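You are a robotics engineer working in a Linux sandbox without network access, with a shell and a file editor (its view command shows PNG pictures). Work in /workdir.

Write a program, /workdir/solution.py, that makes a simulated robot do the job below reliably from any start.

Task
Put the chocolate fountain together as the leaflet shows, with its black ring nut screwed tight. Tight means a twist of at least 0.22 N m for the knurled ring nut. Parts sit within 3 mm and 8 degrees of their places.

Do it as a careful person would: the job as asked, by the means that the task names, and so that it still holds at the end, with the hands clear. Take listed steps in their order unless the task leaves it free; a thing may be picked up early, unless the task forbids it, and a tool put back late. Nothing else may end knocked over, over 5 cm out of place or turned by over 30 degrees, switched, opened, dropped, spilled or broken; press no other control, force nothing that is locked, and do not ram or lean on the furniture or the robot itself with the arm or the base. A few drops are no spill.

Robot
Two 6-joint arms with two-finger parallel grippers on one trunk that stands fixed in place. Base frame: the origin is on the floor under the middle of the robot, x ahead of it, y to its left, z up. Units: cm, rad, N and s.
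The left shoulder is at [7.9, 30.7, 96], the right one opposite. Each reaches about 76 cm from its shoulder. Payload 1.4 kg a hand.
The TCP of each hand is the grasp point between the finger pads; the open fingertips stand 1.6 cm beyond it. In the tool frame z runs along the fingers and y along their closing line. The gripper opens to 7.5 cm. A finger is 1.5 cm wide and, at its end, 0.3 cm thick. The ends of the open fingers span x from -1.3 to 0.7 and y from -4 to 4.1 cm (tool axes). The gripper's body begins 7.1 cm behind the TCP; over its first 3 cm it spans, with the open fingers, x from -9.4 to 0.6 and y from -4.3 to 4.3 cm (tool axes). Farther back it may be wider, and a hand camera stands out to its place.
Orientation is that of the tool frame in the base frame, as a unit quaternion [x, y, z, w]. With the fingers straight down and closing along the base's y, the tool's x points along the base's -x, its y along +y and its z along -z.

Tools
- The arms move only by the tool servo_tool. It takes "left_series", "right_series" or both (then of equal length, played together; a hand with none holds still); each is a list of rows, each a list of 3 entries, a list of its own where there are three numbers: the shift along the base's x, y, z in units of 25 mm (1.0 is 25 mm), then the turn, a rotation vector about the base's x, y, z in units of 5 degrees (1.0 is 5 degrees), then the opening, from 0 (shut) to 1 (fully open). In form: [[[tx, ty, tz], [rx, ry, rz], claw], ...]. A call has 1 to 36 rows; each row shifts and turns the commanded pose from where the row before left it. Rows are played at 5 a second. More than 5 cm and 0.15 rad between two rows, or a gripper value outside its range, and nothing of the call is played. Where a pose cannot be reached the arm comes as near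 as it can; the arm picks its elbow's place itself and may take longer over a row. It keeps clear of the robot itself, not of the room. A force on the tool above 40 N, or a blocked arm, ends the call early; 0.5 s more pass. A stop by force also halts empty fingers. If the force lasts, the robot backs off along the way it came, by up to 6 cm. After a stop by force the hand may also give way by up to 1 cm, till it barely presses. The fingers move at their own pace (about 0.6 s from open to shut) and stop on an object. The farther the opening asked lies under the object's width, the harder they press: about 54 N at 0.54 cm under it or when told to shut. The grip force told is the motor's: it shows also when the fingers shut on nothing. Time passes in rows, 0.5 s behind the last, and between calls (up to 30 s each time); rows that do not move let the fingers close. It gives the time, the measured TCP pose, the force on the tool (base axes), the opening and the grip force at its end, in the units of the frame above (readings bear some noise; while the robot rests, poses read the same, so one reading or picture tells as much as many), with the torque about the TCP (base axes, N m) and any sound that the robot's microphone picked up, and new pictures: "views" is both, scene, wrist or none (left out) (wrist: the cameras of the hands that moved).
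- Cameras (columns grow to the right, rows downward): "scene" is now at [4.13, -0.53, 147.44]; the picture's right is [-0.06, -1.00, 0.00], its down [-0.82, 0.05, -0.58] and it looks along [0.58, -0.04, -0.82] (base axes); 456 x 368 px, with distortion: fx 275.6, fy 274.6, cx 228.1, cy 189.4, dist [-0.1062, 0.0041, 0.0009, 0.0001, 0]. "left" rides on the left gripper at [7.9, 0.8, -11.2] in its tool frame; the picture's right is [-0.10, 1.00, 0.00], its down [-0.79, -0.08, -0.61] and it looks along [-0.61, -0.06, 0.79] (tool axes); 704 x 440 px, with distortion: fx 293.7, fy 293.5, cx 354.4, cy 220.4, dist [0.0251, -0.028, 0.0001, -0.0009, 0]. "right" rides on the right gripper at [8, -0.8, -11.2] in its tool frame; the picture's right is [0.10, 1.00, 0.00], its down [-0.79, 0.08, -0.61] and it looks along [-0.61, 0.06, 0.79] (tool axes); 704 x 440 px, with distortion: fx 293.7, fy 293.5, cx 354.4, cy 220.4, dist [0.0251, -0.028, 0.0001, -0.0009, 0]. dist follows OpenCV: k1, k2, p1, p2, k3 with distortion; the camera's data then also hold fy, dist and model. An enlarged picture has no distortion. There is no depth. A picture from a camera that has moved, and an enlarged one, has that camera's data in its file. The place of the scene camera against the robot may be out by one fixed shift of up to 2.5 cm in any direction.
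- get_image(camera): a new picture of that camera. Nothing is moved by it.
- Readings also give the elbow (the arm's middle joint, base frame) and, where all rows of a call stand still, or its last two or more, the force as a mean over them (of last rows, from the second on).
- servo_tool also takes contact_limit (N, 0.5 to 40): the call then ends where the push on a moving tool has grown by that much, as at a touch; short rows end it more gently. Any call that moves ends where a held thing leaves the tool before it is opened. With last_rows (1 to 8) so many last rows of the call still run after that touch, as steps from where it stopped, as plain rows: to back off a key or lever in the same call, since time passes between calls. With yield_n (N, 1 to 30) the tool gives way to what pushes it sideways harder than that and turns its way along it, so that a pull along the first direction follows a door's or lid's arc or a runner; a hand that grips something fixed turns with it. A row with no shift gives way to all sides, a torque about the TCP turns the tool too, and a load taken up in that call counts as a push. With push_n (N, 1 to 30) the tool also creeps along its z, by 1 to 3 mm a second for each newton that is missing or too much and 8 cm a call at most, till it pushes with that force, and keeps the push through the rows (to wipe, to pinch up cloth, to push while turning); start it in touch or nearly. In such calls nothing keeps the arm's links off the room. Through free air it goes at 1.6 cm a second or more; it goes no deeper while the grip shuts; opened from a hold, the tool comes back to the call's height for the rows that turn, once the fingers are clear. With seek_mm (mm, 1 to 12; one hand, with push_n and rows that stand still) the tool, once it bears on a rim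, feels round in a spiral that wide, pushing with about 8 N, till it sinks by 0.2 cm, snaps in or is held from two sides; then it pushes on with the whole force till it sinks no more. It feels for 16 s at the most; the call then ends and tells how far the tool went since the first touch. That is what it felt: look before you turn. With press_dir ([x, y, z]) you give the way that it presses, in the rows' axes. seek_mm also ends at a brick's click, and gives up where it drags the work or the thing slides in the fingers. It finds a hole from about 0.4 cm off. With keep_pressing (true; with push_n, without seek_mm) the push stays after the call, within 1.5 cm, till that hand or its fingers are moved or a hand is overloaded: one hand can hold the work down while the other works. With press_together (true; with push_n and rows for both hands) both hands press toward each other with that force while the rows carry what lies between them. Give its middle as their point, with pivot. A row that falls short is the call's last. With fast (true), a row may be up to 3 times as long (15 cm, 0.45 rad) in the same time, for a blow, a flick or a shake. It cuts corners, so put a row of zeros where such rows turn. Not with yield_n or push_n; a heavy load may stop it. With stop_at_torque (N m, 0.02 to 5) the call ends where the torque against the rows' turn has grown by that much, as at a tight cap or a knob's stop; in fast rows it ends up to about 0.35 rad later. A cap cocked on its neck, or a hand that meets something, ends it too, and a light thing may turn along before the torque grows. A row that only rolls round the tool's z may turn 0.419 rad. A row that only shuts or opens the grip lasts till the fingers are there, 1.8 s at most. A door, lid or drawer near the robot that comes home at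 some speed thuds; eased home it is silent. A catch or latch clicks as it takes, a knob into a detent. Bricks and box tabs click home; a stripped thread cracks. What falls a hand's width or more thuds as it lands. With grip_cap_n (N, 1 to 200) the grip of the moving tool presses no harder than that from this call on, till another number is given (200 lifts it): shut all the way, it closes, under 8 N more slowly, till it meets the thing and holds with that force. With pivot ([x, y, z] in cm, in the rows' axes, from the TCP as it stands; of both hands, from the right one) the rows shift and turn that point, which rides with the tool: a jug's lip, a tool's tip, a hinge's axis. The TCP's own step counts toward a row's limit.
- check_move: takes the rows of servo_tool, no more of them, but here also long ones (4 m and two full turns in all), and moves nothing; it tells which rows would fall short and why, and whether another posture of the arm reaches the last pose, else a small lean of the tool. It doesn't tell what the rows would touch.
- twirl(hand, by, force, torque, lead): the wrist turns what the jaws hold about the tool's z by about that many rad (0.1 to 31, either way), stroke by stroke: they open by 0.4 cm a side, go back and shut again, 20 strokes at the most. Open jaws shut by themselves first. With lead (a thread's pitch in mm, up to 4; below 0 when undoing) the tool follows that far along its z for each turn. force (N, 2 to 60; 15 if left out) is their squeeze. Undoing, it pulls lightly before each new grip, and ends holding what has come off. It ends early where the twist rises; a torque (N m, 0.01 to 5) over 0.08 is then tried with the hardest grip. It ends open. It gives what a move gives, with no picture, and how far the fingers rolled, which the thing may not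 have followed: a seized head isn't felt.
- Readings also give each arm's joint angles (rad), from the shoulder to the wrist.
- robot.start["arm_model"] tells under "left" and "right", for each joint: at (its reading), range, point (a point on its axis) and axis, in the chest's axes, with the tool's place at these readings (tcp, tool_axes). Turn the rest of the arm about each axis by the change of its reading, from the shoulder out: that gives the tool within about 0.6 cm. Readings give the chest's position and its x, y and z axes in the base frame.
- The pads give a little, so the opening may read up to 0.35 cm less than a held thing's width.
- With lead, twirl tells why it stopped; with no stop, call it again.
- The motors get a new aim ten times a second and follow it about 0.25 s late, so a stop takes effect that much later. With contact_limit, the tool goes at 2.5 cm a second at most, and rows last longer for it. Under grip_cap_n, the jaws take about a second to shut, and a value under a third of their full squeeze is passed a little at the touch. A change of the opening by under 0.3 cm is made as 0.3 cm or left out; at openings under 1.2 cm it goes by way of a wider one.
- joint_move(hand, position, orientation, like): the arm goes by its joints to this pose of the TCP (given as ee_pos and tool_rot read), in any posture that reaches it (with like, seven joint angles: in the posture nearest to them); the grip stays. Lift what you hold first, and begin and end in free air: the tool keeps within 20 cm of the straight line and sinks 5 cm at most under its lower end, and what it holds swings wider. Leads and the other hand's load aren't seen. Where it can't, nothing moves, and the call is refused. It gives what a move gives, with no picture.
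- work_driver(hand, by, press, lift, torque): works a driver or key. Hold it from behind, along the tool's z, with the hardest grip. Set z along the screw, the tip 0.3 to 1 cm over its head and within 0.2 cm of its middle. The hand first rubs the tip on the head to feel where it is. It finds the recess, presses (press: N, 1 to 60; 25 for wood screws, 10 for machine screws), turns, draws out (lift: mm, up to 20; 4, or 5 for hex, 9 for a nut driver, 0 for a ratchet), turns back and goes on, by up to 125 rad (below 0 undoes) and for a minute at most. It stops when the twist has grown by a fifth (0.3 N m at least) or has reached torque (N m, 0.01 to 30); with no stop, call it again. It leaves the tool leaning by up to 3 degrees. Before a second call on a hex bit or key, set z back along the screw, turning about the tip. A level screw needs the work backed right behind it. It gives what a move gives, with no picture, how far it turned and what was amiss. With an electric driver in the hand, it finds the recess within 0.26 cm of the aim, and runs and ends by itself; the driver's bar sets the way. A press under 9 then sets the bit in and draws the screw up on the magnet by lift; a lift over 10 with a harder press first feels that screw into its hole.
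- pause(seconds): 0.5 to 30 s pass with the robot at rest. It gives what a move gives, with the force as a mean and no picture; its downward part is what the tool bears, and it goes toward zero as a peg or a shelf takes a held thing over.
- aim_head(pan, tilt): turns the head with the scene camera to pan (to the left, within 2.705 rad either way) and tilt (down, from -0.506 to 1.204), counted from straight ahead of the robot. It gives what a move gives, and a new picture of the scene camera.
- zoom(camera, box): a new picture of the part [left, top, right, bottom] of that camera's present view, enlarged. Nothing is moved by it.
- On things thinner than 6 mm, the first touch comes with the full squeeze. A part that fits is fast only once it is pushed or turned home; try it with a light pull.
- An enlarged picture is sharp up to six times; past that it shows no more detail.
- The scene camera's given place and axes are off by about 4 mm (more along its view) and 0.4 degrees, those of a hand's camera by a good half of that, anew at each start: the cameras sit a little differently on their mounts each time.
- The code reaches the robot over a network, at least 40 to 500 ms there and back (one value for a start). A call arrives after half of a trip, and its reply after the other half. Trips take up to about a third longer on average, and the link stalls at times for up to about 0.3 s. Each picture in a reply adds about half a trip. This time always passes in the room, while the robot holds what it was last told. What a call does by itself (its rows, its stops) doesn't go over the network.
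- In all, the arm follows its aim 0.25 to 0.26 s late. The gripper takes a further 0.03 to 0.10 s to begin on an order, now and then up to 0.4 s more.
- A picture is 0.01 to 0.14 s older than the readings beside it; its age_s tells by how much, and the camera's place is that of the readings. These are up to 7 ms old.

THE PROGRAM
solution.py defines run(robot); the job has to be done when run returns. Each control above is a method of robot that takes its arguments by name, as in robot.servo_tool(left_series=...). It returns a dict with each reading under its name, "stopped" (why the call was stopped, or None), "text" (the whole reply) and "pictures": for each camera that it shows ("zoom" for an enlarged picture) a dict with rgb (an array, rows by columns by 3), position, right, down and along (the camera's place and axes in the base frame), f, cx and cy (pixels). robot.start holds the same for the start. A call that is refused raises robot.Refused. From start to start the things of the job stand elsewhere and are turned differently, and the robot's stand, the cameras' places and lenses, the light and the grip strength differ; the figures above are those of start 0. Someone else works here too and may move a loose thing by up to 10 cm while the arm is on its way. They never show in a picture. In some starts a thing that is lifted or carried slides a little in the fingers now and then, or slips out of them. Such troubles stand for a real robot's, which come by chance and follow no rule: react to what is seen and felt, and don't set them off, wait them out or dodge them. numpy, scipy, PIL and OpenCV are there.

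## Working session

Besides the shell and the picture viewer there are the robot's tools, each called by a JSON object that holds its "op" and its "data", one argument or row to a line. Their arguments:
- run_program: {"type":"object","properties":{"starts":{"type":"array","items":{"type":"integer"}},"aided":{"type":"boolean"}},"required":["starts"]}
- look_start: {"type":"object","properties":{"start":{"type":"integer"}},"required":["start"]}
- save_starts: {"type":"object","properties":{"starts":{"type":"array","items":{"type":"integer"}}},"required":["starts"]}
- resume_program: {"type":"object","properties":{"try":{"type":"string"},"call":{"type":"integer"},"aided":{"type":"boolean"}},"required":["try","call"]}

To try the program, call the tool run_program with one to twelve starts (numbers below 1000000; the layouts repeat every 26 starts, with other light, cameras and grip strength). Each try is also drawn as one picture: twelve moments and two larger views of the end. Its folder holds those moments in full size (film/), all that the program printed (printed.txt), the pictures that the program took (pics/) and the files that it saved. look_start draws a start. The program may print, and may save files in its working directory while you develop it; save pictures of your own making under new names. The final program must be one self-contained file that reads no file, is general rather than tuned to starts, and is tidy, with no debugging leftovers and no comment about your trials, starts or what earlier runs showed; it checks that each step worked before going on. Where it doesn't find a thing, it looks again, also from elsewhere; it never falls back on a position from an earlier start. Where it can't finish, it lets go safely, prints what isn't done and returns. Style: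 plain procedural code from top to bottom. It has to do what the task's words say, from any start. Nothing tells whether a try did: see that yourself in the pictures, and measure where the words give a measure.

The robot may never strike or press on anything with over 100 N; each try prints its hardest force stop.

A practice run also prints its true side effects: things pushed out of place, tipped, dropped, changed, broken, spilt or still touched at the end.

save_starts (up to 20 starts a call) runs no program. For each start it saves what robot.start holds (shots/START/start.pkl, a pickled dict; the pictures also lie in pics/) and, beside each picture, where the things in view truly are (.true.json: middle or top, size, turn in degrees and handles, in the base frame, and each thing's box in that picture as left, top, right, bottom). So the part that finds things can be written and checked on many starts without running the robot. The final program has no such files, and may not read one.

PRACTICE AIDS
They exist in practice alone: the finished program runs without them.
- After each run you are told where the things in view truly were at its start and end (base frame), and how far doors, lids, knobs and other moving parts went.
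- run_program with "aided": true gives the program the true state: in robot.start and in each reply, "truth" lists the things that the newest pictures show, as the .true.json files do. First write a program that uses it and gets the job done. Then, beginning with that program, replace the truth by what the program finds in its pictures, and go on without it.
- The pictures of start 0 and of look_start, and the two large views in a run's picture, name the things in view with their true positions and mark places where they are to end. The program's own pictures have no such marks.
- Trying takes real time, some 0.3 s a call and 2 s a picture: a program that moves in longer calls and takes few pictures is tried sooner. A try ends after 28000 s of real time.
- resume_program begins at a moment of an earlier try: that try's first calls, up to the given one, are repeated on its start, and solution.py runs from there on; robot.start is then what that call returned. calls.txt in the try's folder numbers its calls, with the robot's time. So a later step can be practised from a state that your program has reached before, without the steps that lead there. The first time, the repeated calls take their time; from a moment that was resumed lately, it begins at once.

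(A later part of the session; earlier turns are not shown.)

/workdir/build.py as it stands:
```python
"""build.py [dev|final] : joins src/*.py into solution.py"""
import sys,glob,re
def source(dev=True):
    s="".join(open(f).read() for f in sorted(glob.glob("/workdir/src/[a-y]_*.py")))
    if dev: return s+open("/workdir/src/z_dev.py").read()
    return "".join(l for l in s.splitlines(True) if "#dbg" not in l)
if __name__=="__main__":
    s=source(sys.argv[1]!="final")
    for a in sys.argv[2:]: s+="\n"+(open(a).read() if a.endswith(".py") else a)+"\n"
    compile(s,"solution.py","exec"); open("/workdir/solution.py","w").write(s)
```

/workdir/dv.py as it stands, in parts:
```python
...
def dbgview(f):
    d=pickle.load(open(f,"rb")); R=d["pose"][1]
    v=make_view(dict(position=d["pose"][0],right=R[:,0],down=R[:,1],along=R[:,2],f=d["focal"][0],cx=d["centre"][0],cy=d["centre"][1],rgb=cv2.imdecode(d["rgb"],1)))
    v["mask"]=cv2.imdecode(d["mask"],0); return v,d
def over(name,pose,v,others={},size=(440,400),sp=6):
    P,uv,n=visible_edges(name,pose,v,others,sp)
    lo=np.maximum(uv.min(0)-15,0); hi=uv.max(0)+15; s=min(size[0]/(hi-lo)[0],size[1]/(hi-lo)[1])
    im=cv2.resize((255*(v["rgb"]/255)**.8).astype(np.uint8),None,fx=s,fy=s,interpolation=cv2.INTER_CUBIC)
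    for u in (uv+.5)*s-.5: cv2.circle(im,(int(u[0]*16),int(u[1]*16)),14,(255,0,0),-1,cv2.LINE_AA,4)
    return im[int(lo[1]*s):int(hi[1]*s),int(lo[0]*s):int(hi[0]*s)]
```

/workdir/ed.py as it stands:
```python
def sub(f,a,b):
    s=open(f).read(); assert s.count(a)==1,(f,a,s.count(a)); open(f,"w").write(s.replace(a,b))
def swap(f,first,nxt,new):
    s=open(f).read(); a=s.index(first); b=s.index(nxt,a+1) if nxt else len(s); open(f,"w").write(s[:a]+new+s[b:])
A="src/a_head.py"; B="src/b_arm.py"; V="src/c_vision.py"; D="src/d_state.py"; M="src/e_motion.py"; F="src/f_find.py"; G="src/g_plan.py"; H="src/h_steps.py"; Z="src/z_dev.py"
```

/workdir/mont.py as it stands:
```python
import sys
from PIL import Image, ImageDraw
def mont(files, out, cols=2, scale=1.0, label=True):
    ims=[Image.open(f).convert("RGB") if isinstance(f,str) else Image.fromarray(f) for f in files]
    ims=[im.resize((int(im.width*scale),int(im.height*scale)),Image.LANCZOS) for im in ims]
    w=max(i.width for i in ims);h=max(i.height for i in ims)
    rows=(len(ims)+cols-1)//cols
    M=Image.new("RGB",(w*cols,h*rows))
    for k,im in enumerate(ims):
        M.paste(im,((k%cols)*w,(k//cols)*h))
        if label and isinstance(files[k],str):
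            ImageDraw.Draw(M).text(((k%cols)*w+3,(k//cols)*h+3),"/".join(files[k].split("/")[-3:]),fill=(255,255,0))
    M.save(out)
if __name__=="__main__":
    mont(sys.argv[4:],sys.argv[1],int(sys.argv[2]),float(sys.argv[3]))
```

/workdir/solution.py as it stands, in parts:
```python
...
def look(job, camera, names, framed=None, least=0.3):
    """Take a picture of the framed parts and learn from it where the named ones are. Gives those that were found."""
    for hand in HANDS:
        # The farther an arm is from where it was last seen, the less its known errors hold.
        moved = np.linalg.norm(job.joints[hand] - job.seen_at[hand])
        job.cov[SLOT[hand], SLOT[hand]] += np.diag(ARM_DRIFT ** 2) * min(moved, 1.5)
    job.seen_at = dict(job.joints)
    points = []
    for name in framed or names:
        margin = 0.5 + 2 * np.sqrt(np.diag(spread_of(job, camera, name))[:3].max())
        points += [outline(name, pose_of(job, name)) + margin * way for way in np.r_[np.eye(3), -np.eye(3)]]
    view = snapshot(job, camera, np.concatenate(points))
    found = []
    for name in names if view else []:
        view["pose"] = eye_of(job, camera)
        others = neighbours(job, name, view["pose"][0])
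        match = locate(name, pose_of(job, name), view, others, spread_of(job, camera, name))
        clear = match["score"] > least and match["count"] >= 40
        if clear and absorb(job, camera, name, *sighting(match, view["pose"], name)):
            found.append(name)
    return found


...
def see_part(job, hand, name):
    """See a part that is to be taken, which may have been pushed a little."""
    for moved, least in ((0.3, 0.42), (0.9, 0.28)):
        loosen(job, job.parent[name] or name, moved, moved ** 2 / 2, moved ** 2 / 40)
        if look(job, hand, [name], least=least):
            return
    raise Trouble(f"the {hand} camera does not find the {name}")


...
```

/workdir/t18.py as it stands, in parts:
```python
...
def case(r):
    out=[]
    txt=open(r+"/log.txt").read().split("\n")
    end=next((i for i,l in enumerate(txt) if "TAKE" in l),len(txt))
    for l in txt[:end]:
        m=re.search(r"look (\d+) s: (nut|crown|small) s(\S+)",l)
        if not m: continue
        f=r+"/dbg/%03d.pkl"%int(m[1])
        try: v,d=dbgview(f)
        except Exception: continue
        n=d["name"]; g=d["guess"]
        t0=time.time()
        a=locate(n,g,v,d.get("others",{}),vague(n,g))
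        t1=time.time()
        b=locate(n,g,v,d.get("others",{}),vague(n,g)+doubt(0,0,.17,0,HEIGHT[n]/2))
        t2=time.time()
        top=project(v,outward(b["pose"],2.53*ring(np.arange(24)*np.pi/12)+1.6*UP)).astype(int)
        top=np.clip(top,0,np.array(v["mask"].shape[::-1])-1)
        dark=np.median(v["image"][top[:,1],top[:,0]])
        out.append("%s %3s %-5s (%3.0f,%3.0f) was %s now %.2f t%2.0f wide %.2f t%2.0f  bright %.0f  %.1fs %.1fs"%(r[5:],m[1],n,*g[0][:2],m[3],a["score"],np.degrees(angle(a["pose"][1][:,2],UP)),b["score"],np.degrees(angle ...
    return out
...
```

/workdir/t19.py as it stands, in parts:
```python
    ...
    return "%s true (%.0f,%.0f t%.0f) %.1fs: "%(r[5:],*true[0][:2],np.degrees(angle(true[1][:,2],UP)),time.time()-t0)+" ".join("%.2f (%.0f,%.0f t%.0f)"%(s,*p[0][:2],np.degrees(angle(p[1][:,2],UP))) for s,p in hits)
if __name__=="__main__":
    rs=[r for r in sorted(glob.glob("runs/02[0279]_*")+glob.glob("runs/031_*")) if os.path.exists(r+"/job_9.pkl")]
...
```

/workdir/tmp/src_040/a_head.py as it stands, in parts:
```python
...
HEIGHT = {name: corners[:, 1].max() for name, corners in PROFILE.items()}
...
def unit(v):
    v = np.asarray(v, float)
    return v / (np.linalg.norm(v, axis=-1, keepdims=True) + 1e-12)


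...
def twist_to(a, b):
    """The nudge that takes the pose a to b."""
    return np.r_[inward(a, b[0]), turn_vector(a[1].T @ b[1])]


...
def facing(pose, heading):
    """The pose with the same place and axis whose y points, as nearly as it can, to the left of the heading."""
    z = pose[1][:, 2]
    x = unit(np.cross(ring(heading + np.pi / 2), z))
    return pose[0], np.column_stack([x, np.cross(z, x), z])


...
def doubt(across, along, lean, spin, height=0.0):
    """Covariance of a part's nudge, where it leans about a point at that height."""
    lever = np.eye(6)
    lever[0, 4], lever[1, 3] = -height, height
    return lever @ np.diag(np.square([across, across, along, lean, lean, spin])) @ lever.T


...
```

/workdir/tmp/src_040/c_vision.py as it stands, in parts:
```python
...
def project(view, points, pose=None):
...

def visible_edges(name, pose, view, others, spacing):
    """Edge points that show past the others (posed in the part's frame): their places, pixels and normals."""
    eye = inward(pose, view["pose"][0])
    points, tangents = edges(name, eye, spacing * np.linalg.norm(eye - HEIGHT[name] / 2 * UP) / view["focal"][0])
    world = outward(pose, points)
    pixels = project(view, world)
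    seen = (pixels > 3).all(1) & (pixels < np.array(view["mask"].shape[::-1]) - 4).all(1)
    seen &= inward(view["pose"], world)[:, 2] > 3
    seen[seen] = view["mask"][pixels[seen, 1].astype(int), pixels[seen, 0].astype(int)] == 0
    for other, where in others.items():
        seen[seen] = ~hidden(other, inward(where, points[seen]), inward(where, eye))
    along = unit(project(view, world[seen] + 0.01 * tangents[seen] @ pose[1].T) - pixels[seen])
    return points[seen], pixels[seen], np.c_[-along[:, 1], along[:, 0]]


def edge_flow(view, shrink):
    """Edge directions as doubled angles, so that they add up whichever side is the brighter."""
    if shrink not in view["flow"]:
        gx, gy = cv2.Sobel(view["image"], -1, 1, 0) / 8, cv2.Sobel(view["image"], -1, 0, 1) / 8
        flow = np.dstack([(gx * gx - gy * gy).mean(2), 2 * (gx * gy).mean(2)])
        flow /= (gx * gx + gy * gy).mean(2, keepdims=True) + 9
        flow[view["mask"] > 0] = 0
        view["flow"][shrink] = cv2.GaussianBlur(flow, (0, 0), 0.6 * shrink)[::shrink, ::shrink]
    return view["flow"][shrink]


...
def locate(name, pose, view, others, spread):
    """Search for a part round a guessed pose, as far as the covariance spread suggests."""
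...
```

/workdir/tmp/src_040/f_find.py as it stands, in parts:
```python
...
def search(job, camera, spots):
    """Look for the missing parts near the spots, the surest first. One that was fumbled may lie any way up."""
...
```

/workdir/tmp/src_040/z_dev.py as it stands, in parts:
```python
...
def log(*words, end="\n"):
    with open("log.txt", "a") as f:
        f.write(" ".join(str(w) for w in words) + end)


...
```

```bash
cd /workdir && cp tmp/final_040.py solution.py; d=$(ls -d runs/041_start21); grep -A16 "TAKE large" $d/log.txt | cut -c1-140 | head -70
```

```text
  640 TAKE large tier left tilt 0.95 heading -0.08 [60.6  1.7 75.9]
  640 travel left height 99 short -0.9 ends 6.0 6.0
  652 look 124 l: large s0.46 n419 odd1.8 d0.87 0.4deg 
  656 look 125 l: large s0.40 n485 odd0.0 d0.16 0.1deg REJECTED
  656 look 126 l: large s0.42 n474 odd4.6 d2.73 3.2deg 
  663 grip 0.0 41.5
  663 TROUBLE 
  666 travel left height 100 short -0.5 ends 2.7 6.0
  676 look 127 s: colum s0.64 n169 odd1.3 d0.14 0.4deg 
           auger s0.30 n17 odd0.0 d0.01 0.1deg REJECTED
           nut s0.37 n91 odd0.9 d0.06 0.0deg 
           basin s0.76 n423 odd0.4 d0.02 0.0deg 
           base s0.48 n106 odd0.7 d0.02 0.0deg 
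  676 look 128 s: large s0.05 n320 odd0.0 d1.06 0.5deg REJECTED
  676 look 129 s: mediu s0.66 n339 odd0.0 d0.00 0.0deg 
  676 look 130 s: small s0.54 n266 odd0.0 d0.00 0.0deg 
  676 look 131 s: crown s0.62 n159 odd0.1 d0.06 0.0deg 
--
  713 TAKE large tier left tilt 0.95 heading -0.27 [61.6  1.5 75.9]
  713 travel left height 102 short -1.2 ends 6.0 5.2
  723 look 135 l: large s0.48 n422 odd1.8 d1.13 0.7deg 
  727 look 136 l: large s0.41 n480 odd0.0 d0.15 0.1deg REJECTED
  727 look 137 l: large s0.45 n472 odd4.2 d2.81 2.4deg 
  733 grip 0.0 41.5
  733 TROUBLE 
  736 travel left height 100 short -0.4 ends 2.4 6.0
  746 look 138 s: colum s0.65 n170 odd0.9 d0.11 0.3deg 
           auger s0.32 n17 odd0.0 d0.01 0.1deg REJECTED
           nut s0.38 n89 odd0.7 d0.05 0.0deg 
           basin s0.76 n423 odd0.4 d0.02 0.0deg 
           base s0.48 n108 odd0.5 d0.01 0.0deg 
  746 look 139 s: large s0.05 n320 odd0.0 d1.09 0.4deg REJECTED
  746 look 140 s: mediu s0.66 n339 odd0.1 d0.05 0.0deg 
  746 look 141 s: small s0.55 n266 odd0.0 d0.00 0.0deg 
  746 look 142 s: crown s0.61 n159 odd0.0 d0.02 0.0deg 
--
  783 TAKE large tier left tilt 0.95 heading -0.25 [63.1  2.1 75.8]
  783 travel left height 102 short -0.7 ends 6.0 4.7
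  793 look 146 l: large s0.47 n425 odd1.0 d0.72 0.5deg 
  796 look 147 l: large s0.40 n484 odd0.0 d0.23 0.1deg REJECTED
  796 look 148 l: large s0.40 n459 odd3.6 d2.14 2.3deg 
  802 grip 0.0 41.6
  802 TROUBLE 
  805 travel left height 100 short -0.4 ends 2.6 6.0
  815 look 149 s: colum s0.65 n170 odd0.7 d0.10 0.2deg 
           auger s0.31 n17 odd0.0 d0.01 0.1deg REJECTED
           nut s0.38 n89 odd0.7 d0.04 0.1deg 
           basin s0.76 n423 odd0.4 d0.02 0.0deg 
           base s0.48 n108 odd0.5 d0.01 0.0deg 
  815 look 150 s: large s0.05 n320 odd0.0 d1.07 0.5deg REJECTED
  815 look 151 s: mediu s0.66 n339 odd0.0 d0.00 0.0deg 
  815 look 152 s: small s0.55 n266 odd0.0 d0.00 0.0deg 
  815 look 153 s: crown s0.62 n159 odd0.0 d0.02 0.0deg 
--
  850 TAKE large tier left tilt 0.95 heading -0.44 [65.1  2.  75.7]
  850 travel left height 102 short 0.0 ends 6.0 1.1
  860 look 157 l: large s0.51 n423 odd1.0 d0.50 0.7deg 
  864 look 158 l: large s0.43 n490 odd0.9 d0.23 0.2deg 
  867 grip 4.15 53.9
  869 look 159 l: large s0.30 n388 odd0.0 d0.27 2.2deg REJECTED
  869 look 160 l: large s0.55 n293 odd1.2 d0.27 0.3deg 
  869 in hand [0.09 0.16 0.11] [0.2 0.  0. ]
  869 carry merit 1.40 heading -0.17
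  869 travel left height 101 short 0.4 ends -1.2 4.1
  875 look 161 l: large s0.55 n342 odd0.5 d0.01 0.0deg 
  875 in hand [-0.  0. -0.] [ 0. -0. -0.]
  875 look 162 s: colum s0.60 n89 odd0.7 d0.04 0.1deg 
           nut s0.40 n66 odd0.5 d0.03 0.0deg 
           basin s0.66 n325 odd0.3 d0.02 0.0deg 
           base s0.51 n79 odd0.1 d0.00 0.0deg 
```

```bash
cd /workdir && python mont.py tmp/m.png 3 0.9 runs/041_start21/dbg/124.jpg runs/041_start21/dbg/125.jpg runs/041_start21/dbg/126.jpg runs/041_start21/dbg/158.jpg runs/041_start21/dbg/159.jpg runs/041_start21/dbg/160.jpg; grep -h -A1 -E "look [0-9]+ [lr]: .*REJECTED" runs/029_*/log.txt runs/03[12]_*/log.txt runs/041_*/log.txt | grep -E "look" | cut -c1-80 | awk '{k=$5} {print}' | grep -v -E ": (base|basin) " | head -120 | paste - - | cut -c1-170
```

```text
  506 look 77 l: auger s0.38 n235 odd0.0 d0.04 0.2deg REJECTED	  506 look 78 l: auger s0.42 n232 odd0.0 d0.04 0.2deg REJECTED
  506 look 79 l: auger s0.38 n234 odd0.2 d0.04 0.2deg 	  584 look 99 r: colum s0.42 n236 odd0.0 d0.98 0.4deg REJECTED
  584 look 100 r: colum s0.44 n222 odd1.4 d1.06 0.8deg 	  590 look 101 r: colum s0.39 n183 odd0.0 d0.13 0.6deg REJECTED
  590 look 102 r: colum s0.39 n169 odd0.0 d0.14 0.7deg REJECTED	  590 look 103 r: colum s0.39 n183 odd1.2 d0.13 0.6deg 
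  599 look 104 r: colum s0.30 n184 odd0.0 d0.17 0.3deg REJECTED	  599 look 105 r: colum s0.32 n168 odd0.0 d0.18 0.3deg REJECTED
  599 look 106 r: colum s0.29 n189 odd0.0 d0.14 0.3deg REJECTED	  599 look 107 r: colum s0.31 n173 odd0.7 d0.04 0.3deg 
  599 look 109 r: colum s0.26 n192 odd0.0 d0.19 0.8deg REJECTED	  664 look 112 r: colum s0.29 n188 odd0.0 d0.58 2.2deg REJECTED
  664 look 113 r: colum s0.34 n166 odd0.0 d0.40 0.9deg REJECTED	  664 look 114 r: colum s0.29 n189 odd0.0 d0.56 2.2deg REJECTED
  664 look 115 r: colum s0.31 n171 odd0.9 d0.71 2.4deg 	  697 look 120 r: colum s0.27 n191 odd0.0 d0.22 0.1deg REJECTED
  697 look 121 r: colum s0.21 n179 odd0.0 d0.49 7.4deg REJECTED	  697 look 122 r: colum s0.27 n189 odd0.0 d0.21 0.1deg REJECTED
  697 look 123 r: colum s0.18 n176 odd0.0 d0.17 5.9deg REJECTED	  697 look 124 s: colum s0.53 n47 odd1.0 d0.46 1.1deg 
  697 look 126 r: colum s0.27 n180 odd0.0 d0.18 1.4deg REJECTED	  705 look 128 r: colum s0.27 n180 odd0.0 d0.12 1.0deg REJECTED
  724 look 129 r: colum s0.26 n185 odd0.0 d0.10 0.3deg REJECTED	  724 look 130 r: colum s0.22 n170 odd0.0 d0.28 1.6deg REJECTED
  724 look 131 r: colum s0.27 n184 odd0.0 d0.13 0.3deg REJECTED	  724 look 132 r: colum s0.25 n167 odd0.0 d0.18 1.1deg REJECTED
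  724 look 133 s: colum s0.39 n69 odd5.9 d5.53 17.5deg 	  724 look 135 r: colum s0.13 n183 odd0.0 d0.67 1.3deg REJECTED
  976 look 194 l: colum s0.27 n236 odd0.0 d0.76 0.5deg REJECTED	  976 look 195 l: colum s0.35 n233 odd4.6 d3.66 1.1deg 
  979 look 196 l: colum s0.33 n243 odd0.0 d0.55 0.6deg REJECTED	  979 look 197 l: colum s0.42 n208 odd3.1 d2.71 1.2deg 
  145 look 32 l: nut s0.41 n281 odd0.0 d0.78 0.5deg REJECTED	  145 look 33 l: nut s0.41 n282 odd1.0 d0.78 0.6deg 
  150 look 34 l: nut s0.39 n395 odd0.0 d0.15 0.3deg REJECTED	  150 look 35 l: nut s0.40 n397 odd0.3 d0.15 0.2deg 
  614 look 96 r: colum s0.41 n168 odd0.0 d0.08 0.3deg REJECTED	  614 look 97 r: colum s0.41 n149 odd0.0 d0.08 0.3deg REJECTED
  614 look 98 r: colum s0.42 n168 odd0.6 d0.08 0.3deg 	  851 look 137 l: small s0.37 n405 odd0.0 d1.00 1.1deg REJECTED
  851 look 138 l: small s0.38 n404 odd1.4 d1.01 1.3deg 	  854 look 139 l: small s0.38 n494 odd0.0 d0.34 0.3deg REJECTED
  854 look 140 l: small s0.37 n440 odd0.6 d0.34 0.4deg 	  861 look 141 l: small s0.36 n414 odd0.0 d0.08 0.5deg REJECTED
  861 look 142 l: small s0.38 n378 odd0.0 d0.08 0.6deg REJECTED	  861 look 143 l: small s0.36 n414 odd1.0 d0.08 0.5deg 
  870 look 144 l: small s0.40 n421 odd0.0 d0.02 0.1deg REJECTED	  870 look 145 l: small s0.42 n379 odd0.0 d0.01 0.1deg REJECTED
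  870 look 146 l: small s0.41 n421 odd0.6 d0.02 0.1deg 	  143 look 34 l: nut s0.42 n376 odd0.0 d0.34 1.6deg REJECTED
  143 look 35 l: nut s0.44 n374 odd2.9 d0.35 1.8deg 	  635 look 108 r: large s0.09 n468 odd0.0 d1.28 1.2deg REJECTED
  635 look 109 r: large s0.10 n437 odd0.0 d2.44 2.6deg REJECTED	  871 look 147 l: small s0.39 n423 odd0.0 d0.27 0.5deg REJECTED
  871 look 148 l: small s0.36 n385 odd0.0 d0.27 0.4deg REJECTED	  871 look 149 l: small s0.40 n423 odd1.4 d0.27 0.5deg 
  818 look 107 r: large s0.42 n485 odd0.0 d0.16 0.1deg REJECTED	  818 look 108 r: large s0.42 n432 odd0.2 d0.16 0.1deg 
  829 look 109 r: large s0.41 n289 odd0.0 d0.24 0.2deg REJECTED	  829 look 110 r: large s0.44 n264 odd1.2 d0.24 0.3deg 
 1036 look 138 r: small s0.38 n423 odd0.0 d0.03 0.2deg REJECTED	 1036 look 139 r: small s0.37 n398 odd0.0 d0.03 0.2deg REJECTED
 1036 look 140 r: small s0.38 n423 odd0.8 d0.03 0.2deg 	  602 look 90 r: auger s0.37 n284 odd0.0 d0.03 0.1deg REJECTED
  602 look 91 r: auger s0.39 n275 odd0.0 d0.03 0.1deg REJECTED	  602 look 92 r: auger s0.37 n284 odd0.5 d0.03 0.1deg 
  666 look 106 r: colum s0.40 n232 odd0.0 d0.23 0.3deg REJECTED	  666 look 107 r: colum s0.43 n218 odd0.3 d0.23 0.3deg 
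  956 look 151 l: small s0.40 n331 odd0.0 d0.07 0.3deg REJECTED	  956 look 152 l: small s0.38 n292 odd0.0 d0.04 0.3deg REJECTED
  956 look 153 l: small s0.41 n332 odd0.6 d0.07 0.3deg 	  965 look 154 l: small s0.33 n421 odd0.0 d0.05 0.7deg REJECTED
  965 look 155 l: small s0.38 n295 odd0.0 d0.07 0.2deg REJECTED	  965 look 156 l: small s0.33 n421 odd1.1 d0.05 0.7deg 
  143 look 34 l: nut s0.42 n385 odd0.0 d0.13 1.1deg REJECTED	  143 look 35 l: nut s0.41 n384 odd0.0 d0.13 1.4deg REJECTED
  143 look 36 l: nut s0.42 n385 odd0.8 d0.13 1.1deg 	  701 look 121 l: large s0.42 n293 odd0.0 d0.04 0.2deg REJECTED
  701 look 122 l: large s0.46 n271 odd0.5 d0.04 0.2deg 	  852 look 147 l: small s0.41 n406 odd0.0 d1.29 1.0deg REJECTED
  852 look 148 l: small s0.41 n407 odd1.5 d1.29 1.0deg 	  855 look 149 l: small s0.41 n494 odd0.0 d0.38 0.4deg REJECTED
  855 look 150 l: small s0.42 n444 odd0.7 d0.39 0.6deg 	  862 look 151 l: small s0.37 n298 odd0.0 d0.07 0.4deg REJECTED
  862 look 152 l: small s0.32 n278 odd0.0 d0.09 0.3deg REJECTED	  862 look 153 l: small s0.37 n298 odd0.5 d0.06 0.5deg 
  936 look 161 l: small s0.40 n496 odd0.0 d0.28 0.0deg REJECTED	  936 look 162 l: small s0.41 n444 odd0.3 d0.29 0.0deg 
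  942 look 163 l: small s0.41 n414 odd0.0 d0.14 0.7deg REJECTED	  942 look 164 l: small s0.40 n366 odd0.0 d0.14 0.8deg REJECTED
  942 look 165 l: small s0.41 n414 odd0.8 d0.14 0.7deg 	  951 look 166 l: small s0.40 n437 odd0.0 d0.32 1.0deg REJECTED
  951 look 167 l: small s0.44 n389 odd1.0 d0.32 1.0deg 	  545 look 92 l: auger s0.40 n233 odd0.0 d0.04 0.2deg REJECTED
  545 look 93 l: auger s0.44 n229 odd0.2 d0.03 0.2deg 	  735 look 97 l: auger s0.41 n239 odd0.0 d0.42 1.5deg REJECTED
  735 look 98 l: auger s0.45 n238 odd1.4 d0.41 1.4deg 	  742 look 99 l: auger s0.37 n238 odd0.0 d0.04 0.2deg REJECTED
  742 look 100 l: auger s0.38 n235 odd0.0 d0.06 0.3deg REJECTED	  742 look 101 l: auger s0.36 n237 odd0.8 d0.05 0.2deg 
  826 look 117 r: colum s0.37 n164 odd0.0 d0.10 0.4deg REJECTED	  826 look 118 r: colum s0.37 n150 odd0.0 d0.12 0.5deg REJECTED
  826 look 119 r: colum s0.37 n164 odd0.9 d0.11 0.5deg 	 1122 look 161 l: small s0.41 n428 odd0.0 d0.23 0.2deg REJECTED
 1122 look 162 l: small s0.41 n390 odd0.0 d0.23 0.2deg REJECTED	 1122 look 163 l: small s0.42 n428 odd1.2 d0.23 0.2deg 
 1132 look 164 l: small s0.40 n436 odd0.0 d0.13 0.6deg REJECTED	 1132 look 165 l: small s0.42 n395 odd0.0 d0.13 0.7deg REJECTED
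 1132 look 166 l: small s0.41 n436 odd1.2 d0.13 0.6deg 	  549 look 96 l: auger s0.41 n337 odd0.0 d0.33 0.2deg REJECTED
  549 look 97 l: auger s0.40 n326 odd0.5 d0.34 0.3deg 	  556 look 98 l: auger s0.38 n275 odd0.0 d0.08 0.1deg REJECTED
  556 look 99 l: auger s0.36 n277 odd0.2 d0.07 0.2deg 	  563 look 100 l: auger s0.38 n235 odd0.0 d0.09 0.2deg REJECTED
  563 look 101 l: auger s0.40 n234 odd0.0 d0.07 0.3deg REJECTED	  563 look 102 l: auger s0.38 n235 odd0.7 d0.09 0.2deg 
  729 look 125 r: colum s0.41 n164 odd0.0 d0.04 0.0deg REJECTED	  729 look 126 r: colum s0.41 n157 odd0.0 d0.06 0.4deg REJECTED
```

View /workdir/tmp/m.png

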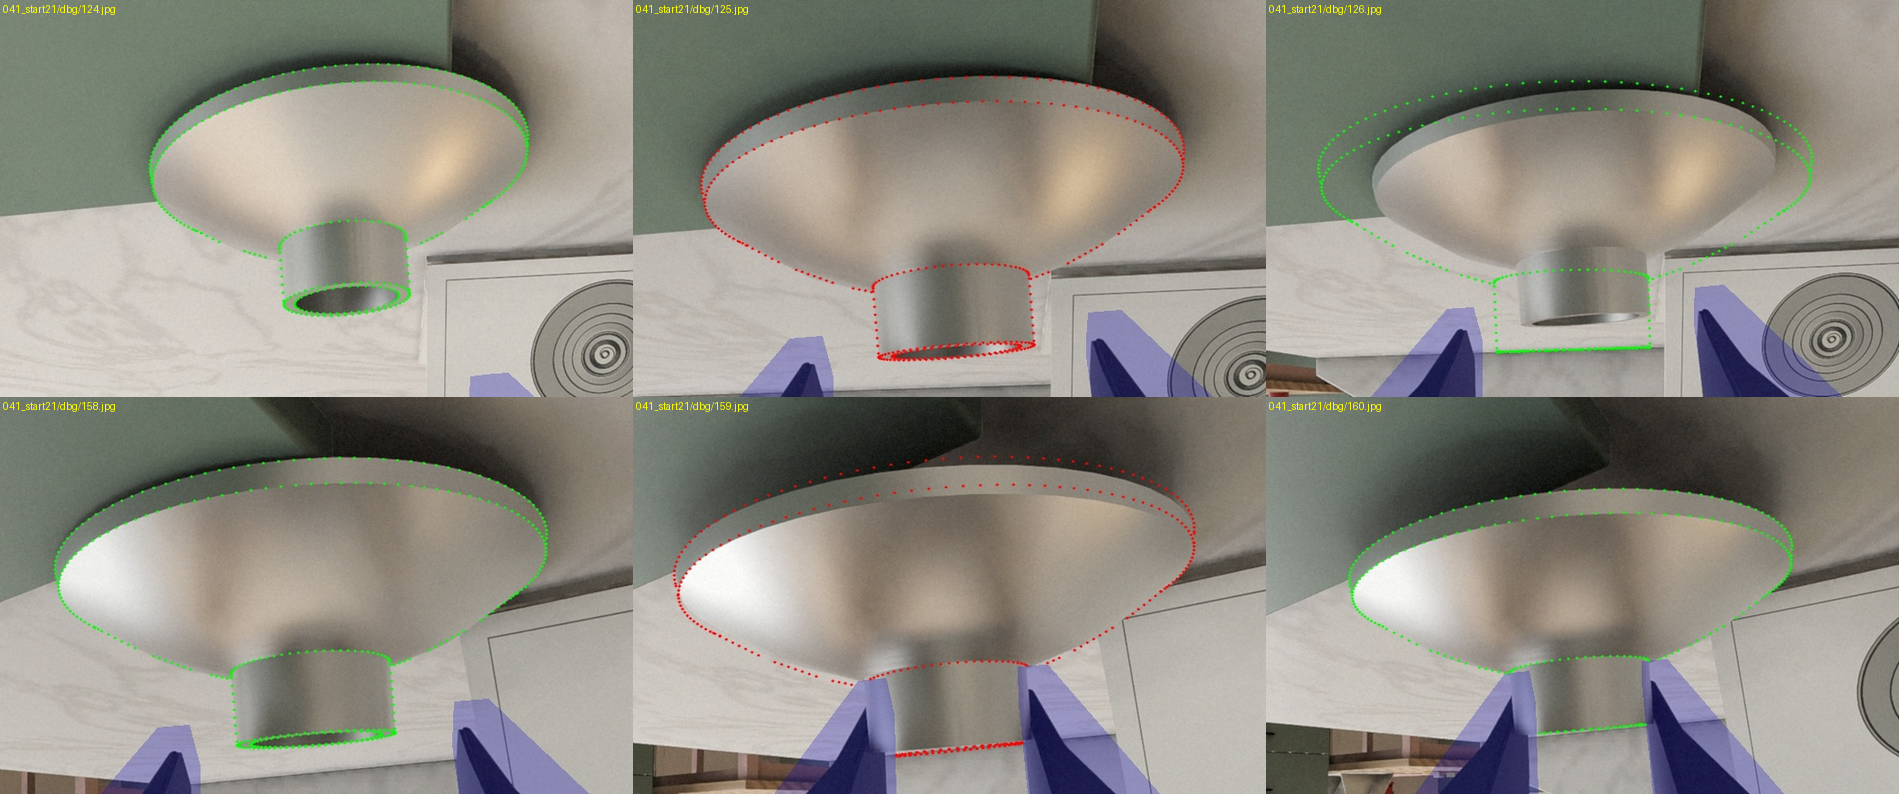

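```bash
cd /workdir && python - <<'EOF'
exec(open("ed.py").read())
sub(V,'''    along = unit(project(view, world[seen] + 0.01''','''    # A rim seen edge-on heaps its points on one line, which must not count many times over.
    seen = np.flatnonzero(seen)[np.unique(pixels[seen] // (0.7 * spacing) @ (1, 1e4), return_index=True)[1]]
    along = unit(project(view, world[seen] + 0.01''')
EOF
cat > t20.py <<'EOF'
exec(open("dv.py").read())
import glob,re,sys,collections
from multiprocessing import Pool
NEW=visible_edges
src=open("tmp/src_040/c_vision.py").read(); a=src.index("def visible_edges"); exec(src[a:src.index("def edge_flow")]); OLD=visible_edges
def case(c):
    f,was,ok=c
    v,d=dbgview(f); n=d["name"]; g=d["guess"]
    sp=doubt(.3,.3,.02,.15,HEIGHT[n]/2) if d["parent"][n]!="base" else doubt(.12,.12,.01,.15)
    r=[]
    for fn in (OLD,NEW):
        globals()["visible_edges"]=fn
        r.append(locate(n,g,v,d.get("others",{}),sp))
    t=twist_to(facing(r[0]["pose"],0),facing(r[1]["pose"],0))
    return f,n,d["camera"]=="scene",was,ok,r[0]["score"],r[1]["score"],r[0]["count"],r[1]["count"],np.linalg.norm(t[:3]),np.degrees(np.hypot(*t[3:5]))
if __name__=="__main__":
    rng=np.random.default_rng(0); per=collections.defaultdict(list)
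    for r in sorted(glob.glob("runs/03[12]_*")+glob.glob("runs/041_*")):
        for l in open(r+"/log.txt"):
            m=re.search(r"look (\d+) (\w): (\w+) s(\S+)",l)
            if m and float(m[4])>.3: per[m[3],m[2]=="s"].append((r+"/dbg/%03d.pkl"%int(m[1]),float(m[4]),"REJ" not in l))
    cases=[l[i] for l in per.values() for i in rng.permutation(len(l))[:45]]
    with Pool(2) as p: R=p.map(case,cases)
    pickle.dump(R,open("tmp/t20.pkl","wb"))
    G=collections.defaultdict(list)
    for x in R: G[x[1],x[2]].append(x[5:])
    for k,x in sorted(G.items()):
        x=np.array(x); P=lambda i,q:np.round(np.percentile(x[:,i],q),2)
        print("%-12s %s n%d old %s new %s count %s -> %s  dpos %s ddeg %s"%(k[0],"scene" if k[1] else "hand ",len(x),P(0,[0,10,50]),P(1,[0,10,50]),P(2,[0,50]),P(3,[0,50]),P(4,[50,90,100]),P(5,[50,100])))
EOF
OMP_NUM_THREADS=1 timeout 570 python t20.py
```

```text
auger        hand  n45 old [0.35 0.37 0.46] new [0.36 0.38 0.48] count [229. 304.] -> [202. 278.]  dpos [0.   0.01 0.03] ddeg [0.01 0.16]
auger        scene n45 old [0.32 0.38 0.53] new [0.3  0.39 0.52] count [126. 260.] -> [ 79. 220.]  dpos [0.01 0.03 0.04] ddeg [0.02 0.62]
base         hand  n32 old [0.05 0.09 0.37] new [0.06 0.08 0.38] count [186. 237.] -> [141.  188.5]  dpos [0.06 0.82 1.67] ddeg [0.38 3.28]
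base         scene n45 old [0.29 0.39 0.57] new [0.29 0.38 0.59] count [ 21. 168.] -> [ 21. 150.]  dpos [0.01 0.04 0.22] ddeg [0.03 1.15]
basin        hand  n45 old [0.14 0.4  0.57] new [0.14 0.4  0.57] count [ 12. 324.] -> [ 12. 318.]  dpos [0.   0.   0.26] ddeg [0.   1.53]
basin        scene n45 old [0.42 0.62 0.72] new [0.42 0.63 0.74] count [ 44. 476.] -> [ 44. 463.]  dpos [0.   0.01 0.03] ddeg [0.   0.12]
column       hand  n45 old [0.33 0.38 0.48] new [0.32 0.38 0.49] count [135. 181.] -> [128. 159.]  dpos [0.01 0.03 0.77] ddeg [0.03 0.99]
column       scene n45 old [0.43 0.53 0.59] new [0.44 0.54 0.59] count [ 47. 163.] -> [ 37. 154.]  dpos [0.01 0.03 0.3 ] ddeg [0.01 1.21]
crown        hand  n45 old [0.15 0.55 0.67] new [0.14 0.56 0.68] count [271. 338.] -> [240. 316.]  dpos [0.   0.   0.03] ddeg [0.01 0.18]
crown        scene n45 old [0.54 0.59 0.71] new [0.53 0.57 0.71] count [157. 180.] -> [138. 172.]  dpos [0.   0.01 0.04] ddeg [0.01 0.04]
large tier   hand  n45 old [0.39 0.41 0.47] new [0.35 0.4  0.47] count [232. 316.] -> [217. 277.]  dpos [0.   0.01 0.04] ddeg [0.01 0.44]
large tier   scene n45 old [0.53 0.62 0.67] new [0.53 0.63 0.67] count [183. 294.] -> [162. 281.]  dpos [0.01 0.02 0.02] ddeg [0.01 0.05]
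medium tier  hand  n45 old [0.38 0.44 0.5 ] new [0.38 0.43 0.51] count [350. 388.] -> [308. 357.]  dpos [0.   0.   0.03] ddeg [0.02 0.41]
medium tier  scene n45 old [0.28 0.62 0.66] new [0.6  0.62 0.66] count [151. 316.] -> [138. 270.]  dpos [0.01 0.03 0.37] ddeg [0.02 6.75]
nut          hand  n45 old [0.27 0.41 0.53] new [0.27 0.41 0.53] count [199. 345.] -> [196. 344.]  dpos [0. 0. 0.] ddeg [0.   0.08]
nut          scene n45 old [0.2  0.37 0.46] new [0.19 0.37 0.47] count [ 79. 152.] -> [ 78. 151.]  dpos [0.   0.01 0.04] ddeg [0.02 0.29]
small tier   hand  n45 old [0.32 0.36 0.4 ] new [0.32 0.35 0.4 ] count [347. 393.] -> [251. 350.]  dpos [0.   0.01 0.04] ddeg [0.03 0.51]
small tier   scene n45 old [0.43 0.43 0.54] new [0.43 0.44 0.55] count [138. 218.] -> [122. 204.]  dpos [0.   0.02 0.04] ddeg [0.02 0.07]
```

```bash
cd /workdir && cat > t21.py <<'EOF'
exec(open("t20.py").read().split("def case")[0])
for k in (125,126,136,137,147,148,159):
    v,d=dbgview("runs/041_start21/dbg/%03d.pkl"%k); n=d["name"]; g=d["guess"]; out=[]
    for sp in (doubt(.3,.1,.01,.01),doubt(1,.5,.025,.01),doubt(1.3,.8,.04,.01)):
        for fn in (OLD,NEW):
            visible_edges=fn
            m=locate(n,g,v,d["others"],sp)
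            out.append("%.2f/%.2f d%.1f"%(m["score"],m["worst"],np.linalg.norm(m["pose"][0]-g[0])))
        out.append("|")
    print(k,*out)
EOF
python t21.py
```

```text
125 0.40/0.39 d0.2 0.39/0.37 d0.2 | 0.42/0.03 d2.5 0.39/0.37 d0.2 | 0.40/0.38 d0.2 0.39/0.37 d0.2 |
126 0.40/0.39 d0.2 0.39/0.36 d0.2 | 0.42/0.05 d2.7 0.39/0.36 d0.2 | 0.40/0.39 d0.2 0.39/0.36 d0.2 |
136 0.41/0.40 d0.1 0.40/0.38 d0.1 | 0.47/0.13 d2.7 0.40/0.39 d0.1 | 0.41/0.40 d0.1 0.40/0.39 d0.1 |
137 0.40/0.38 d0.1 0.41/0.38 d0.1 | 0.45/0.14 d2.8 0.41/0.38 d0.1 | 0.40/0.38 d0.1 0.41/0.38 d0.1 |
147 0.40/0.40 d0.2 0.41/0.40 d0.2 | 0.41/0.03 d1.8 0.41/0.40 d0.2 | 0.40/0.40 d0.2 0.41/0.40 d0.2 |
148 0.41/0.40 d0.2 0.40/0.39 d0.2 | 0.40/0.06 d2.1 0.40/0.39 d0.2 | 0.41/0.40 d0.2 0.40/0.39 d0.2 |
159 0.53/0.42 d0.3 0.50/0.41 d0.3 | 0.31/0.25 d0.2 0.50/0.41 d0.3 | 0.34/0.23 d0.3 0.50/0.41 d0.3 |
```

```bash
cd /workdir && python - <<'EOF'
exec(open("ed.py").read())
sub(H,"((0.3, 0.42), (0.9, 0.28))","((0.3, 0.37), (0.9, 0.28))")
sub(D,'match["count"] >= 40','match["count"] >= 35')
EOF
python build.py final && awk 'length>120' solution.py; grep -n -A16 "^def visible_edges" solution.py
```

```text
308:def visible_edges(name, pose, view, others, spacing):
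309-    """Edge points that show past the others (posed in the part's frame): their places, pixels and normals."""
310-    eye = inward(pose, view["pose"][0])
311-    points, tangents = edges(name, eye, spacing * np.linalg.norm(eye - HEIGHT[name] / 2 * UP) / view["focal"][0])
312-    world = outward(pose, points)
313-    pixels = project(view, world)
314-    seen = (pixels > 3).all(1) & (pixels < np.array(view["mask"].shape[::-1]) - 4).all(1)
315-    seen &= inward(view["pose"], world)[:, 2] > 3
316-    seen[seen] = view["mask"][pixels[seen, 1].astype(int), pixels[seen, 0].astype(int)] == 0
317-    for other, where in others.items():
318-        seen[seen] = ~hidden(other, inward(where, points[seen]), inward(where, eye))
319-    # A rim seen edge-on heaps its points on one line, which must not count many times over.
320-    seen = np.flatnonzero(seen)[np.unique(pixels[seen] // (0.7 * spacing) @ (1, 1e4), return_index=True)[1]]
321-    along = unit(project(view, world[seen] + 0.01 * tangents[seen] @ pose[1].T) - pixels[seen])
322-    return points[seen], pixels[seen], np.c_[-along[:, 1], along[:, 0]]
323-
324-
```

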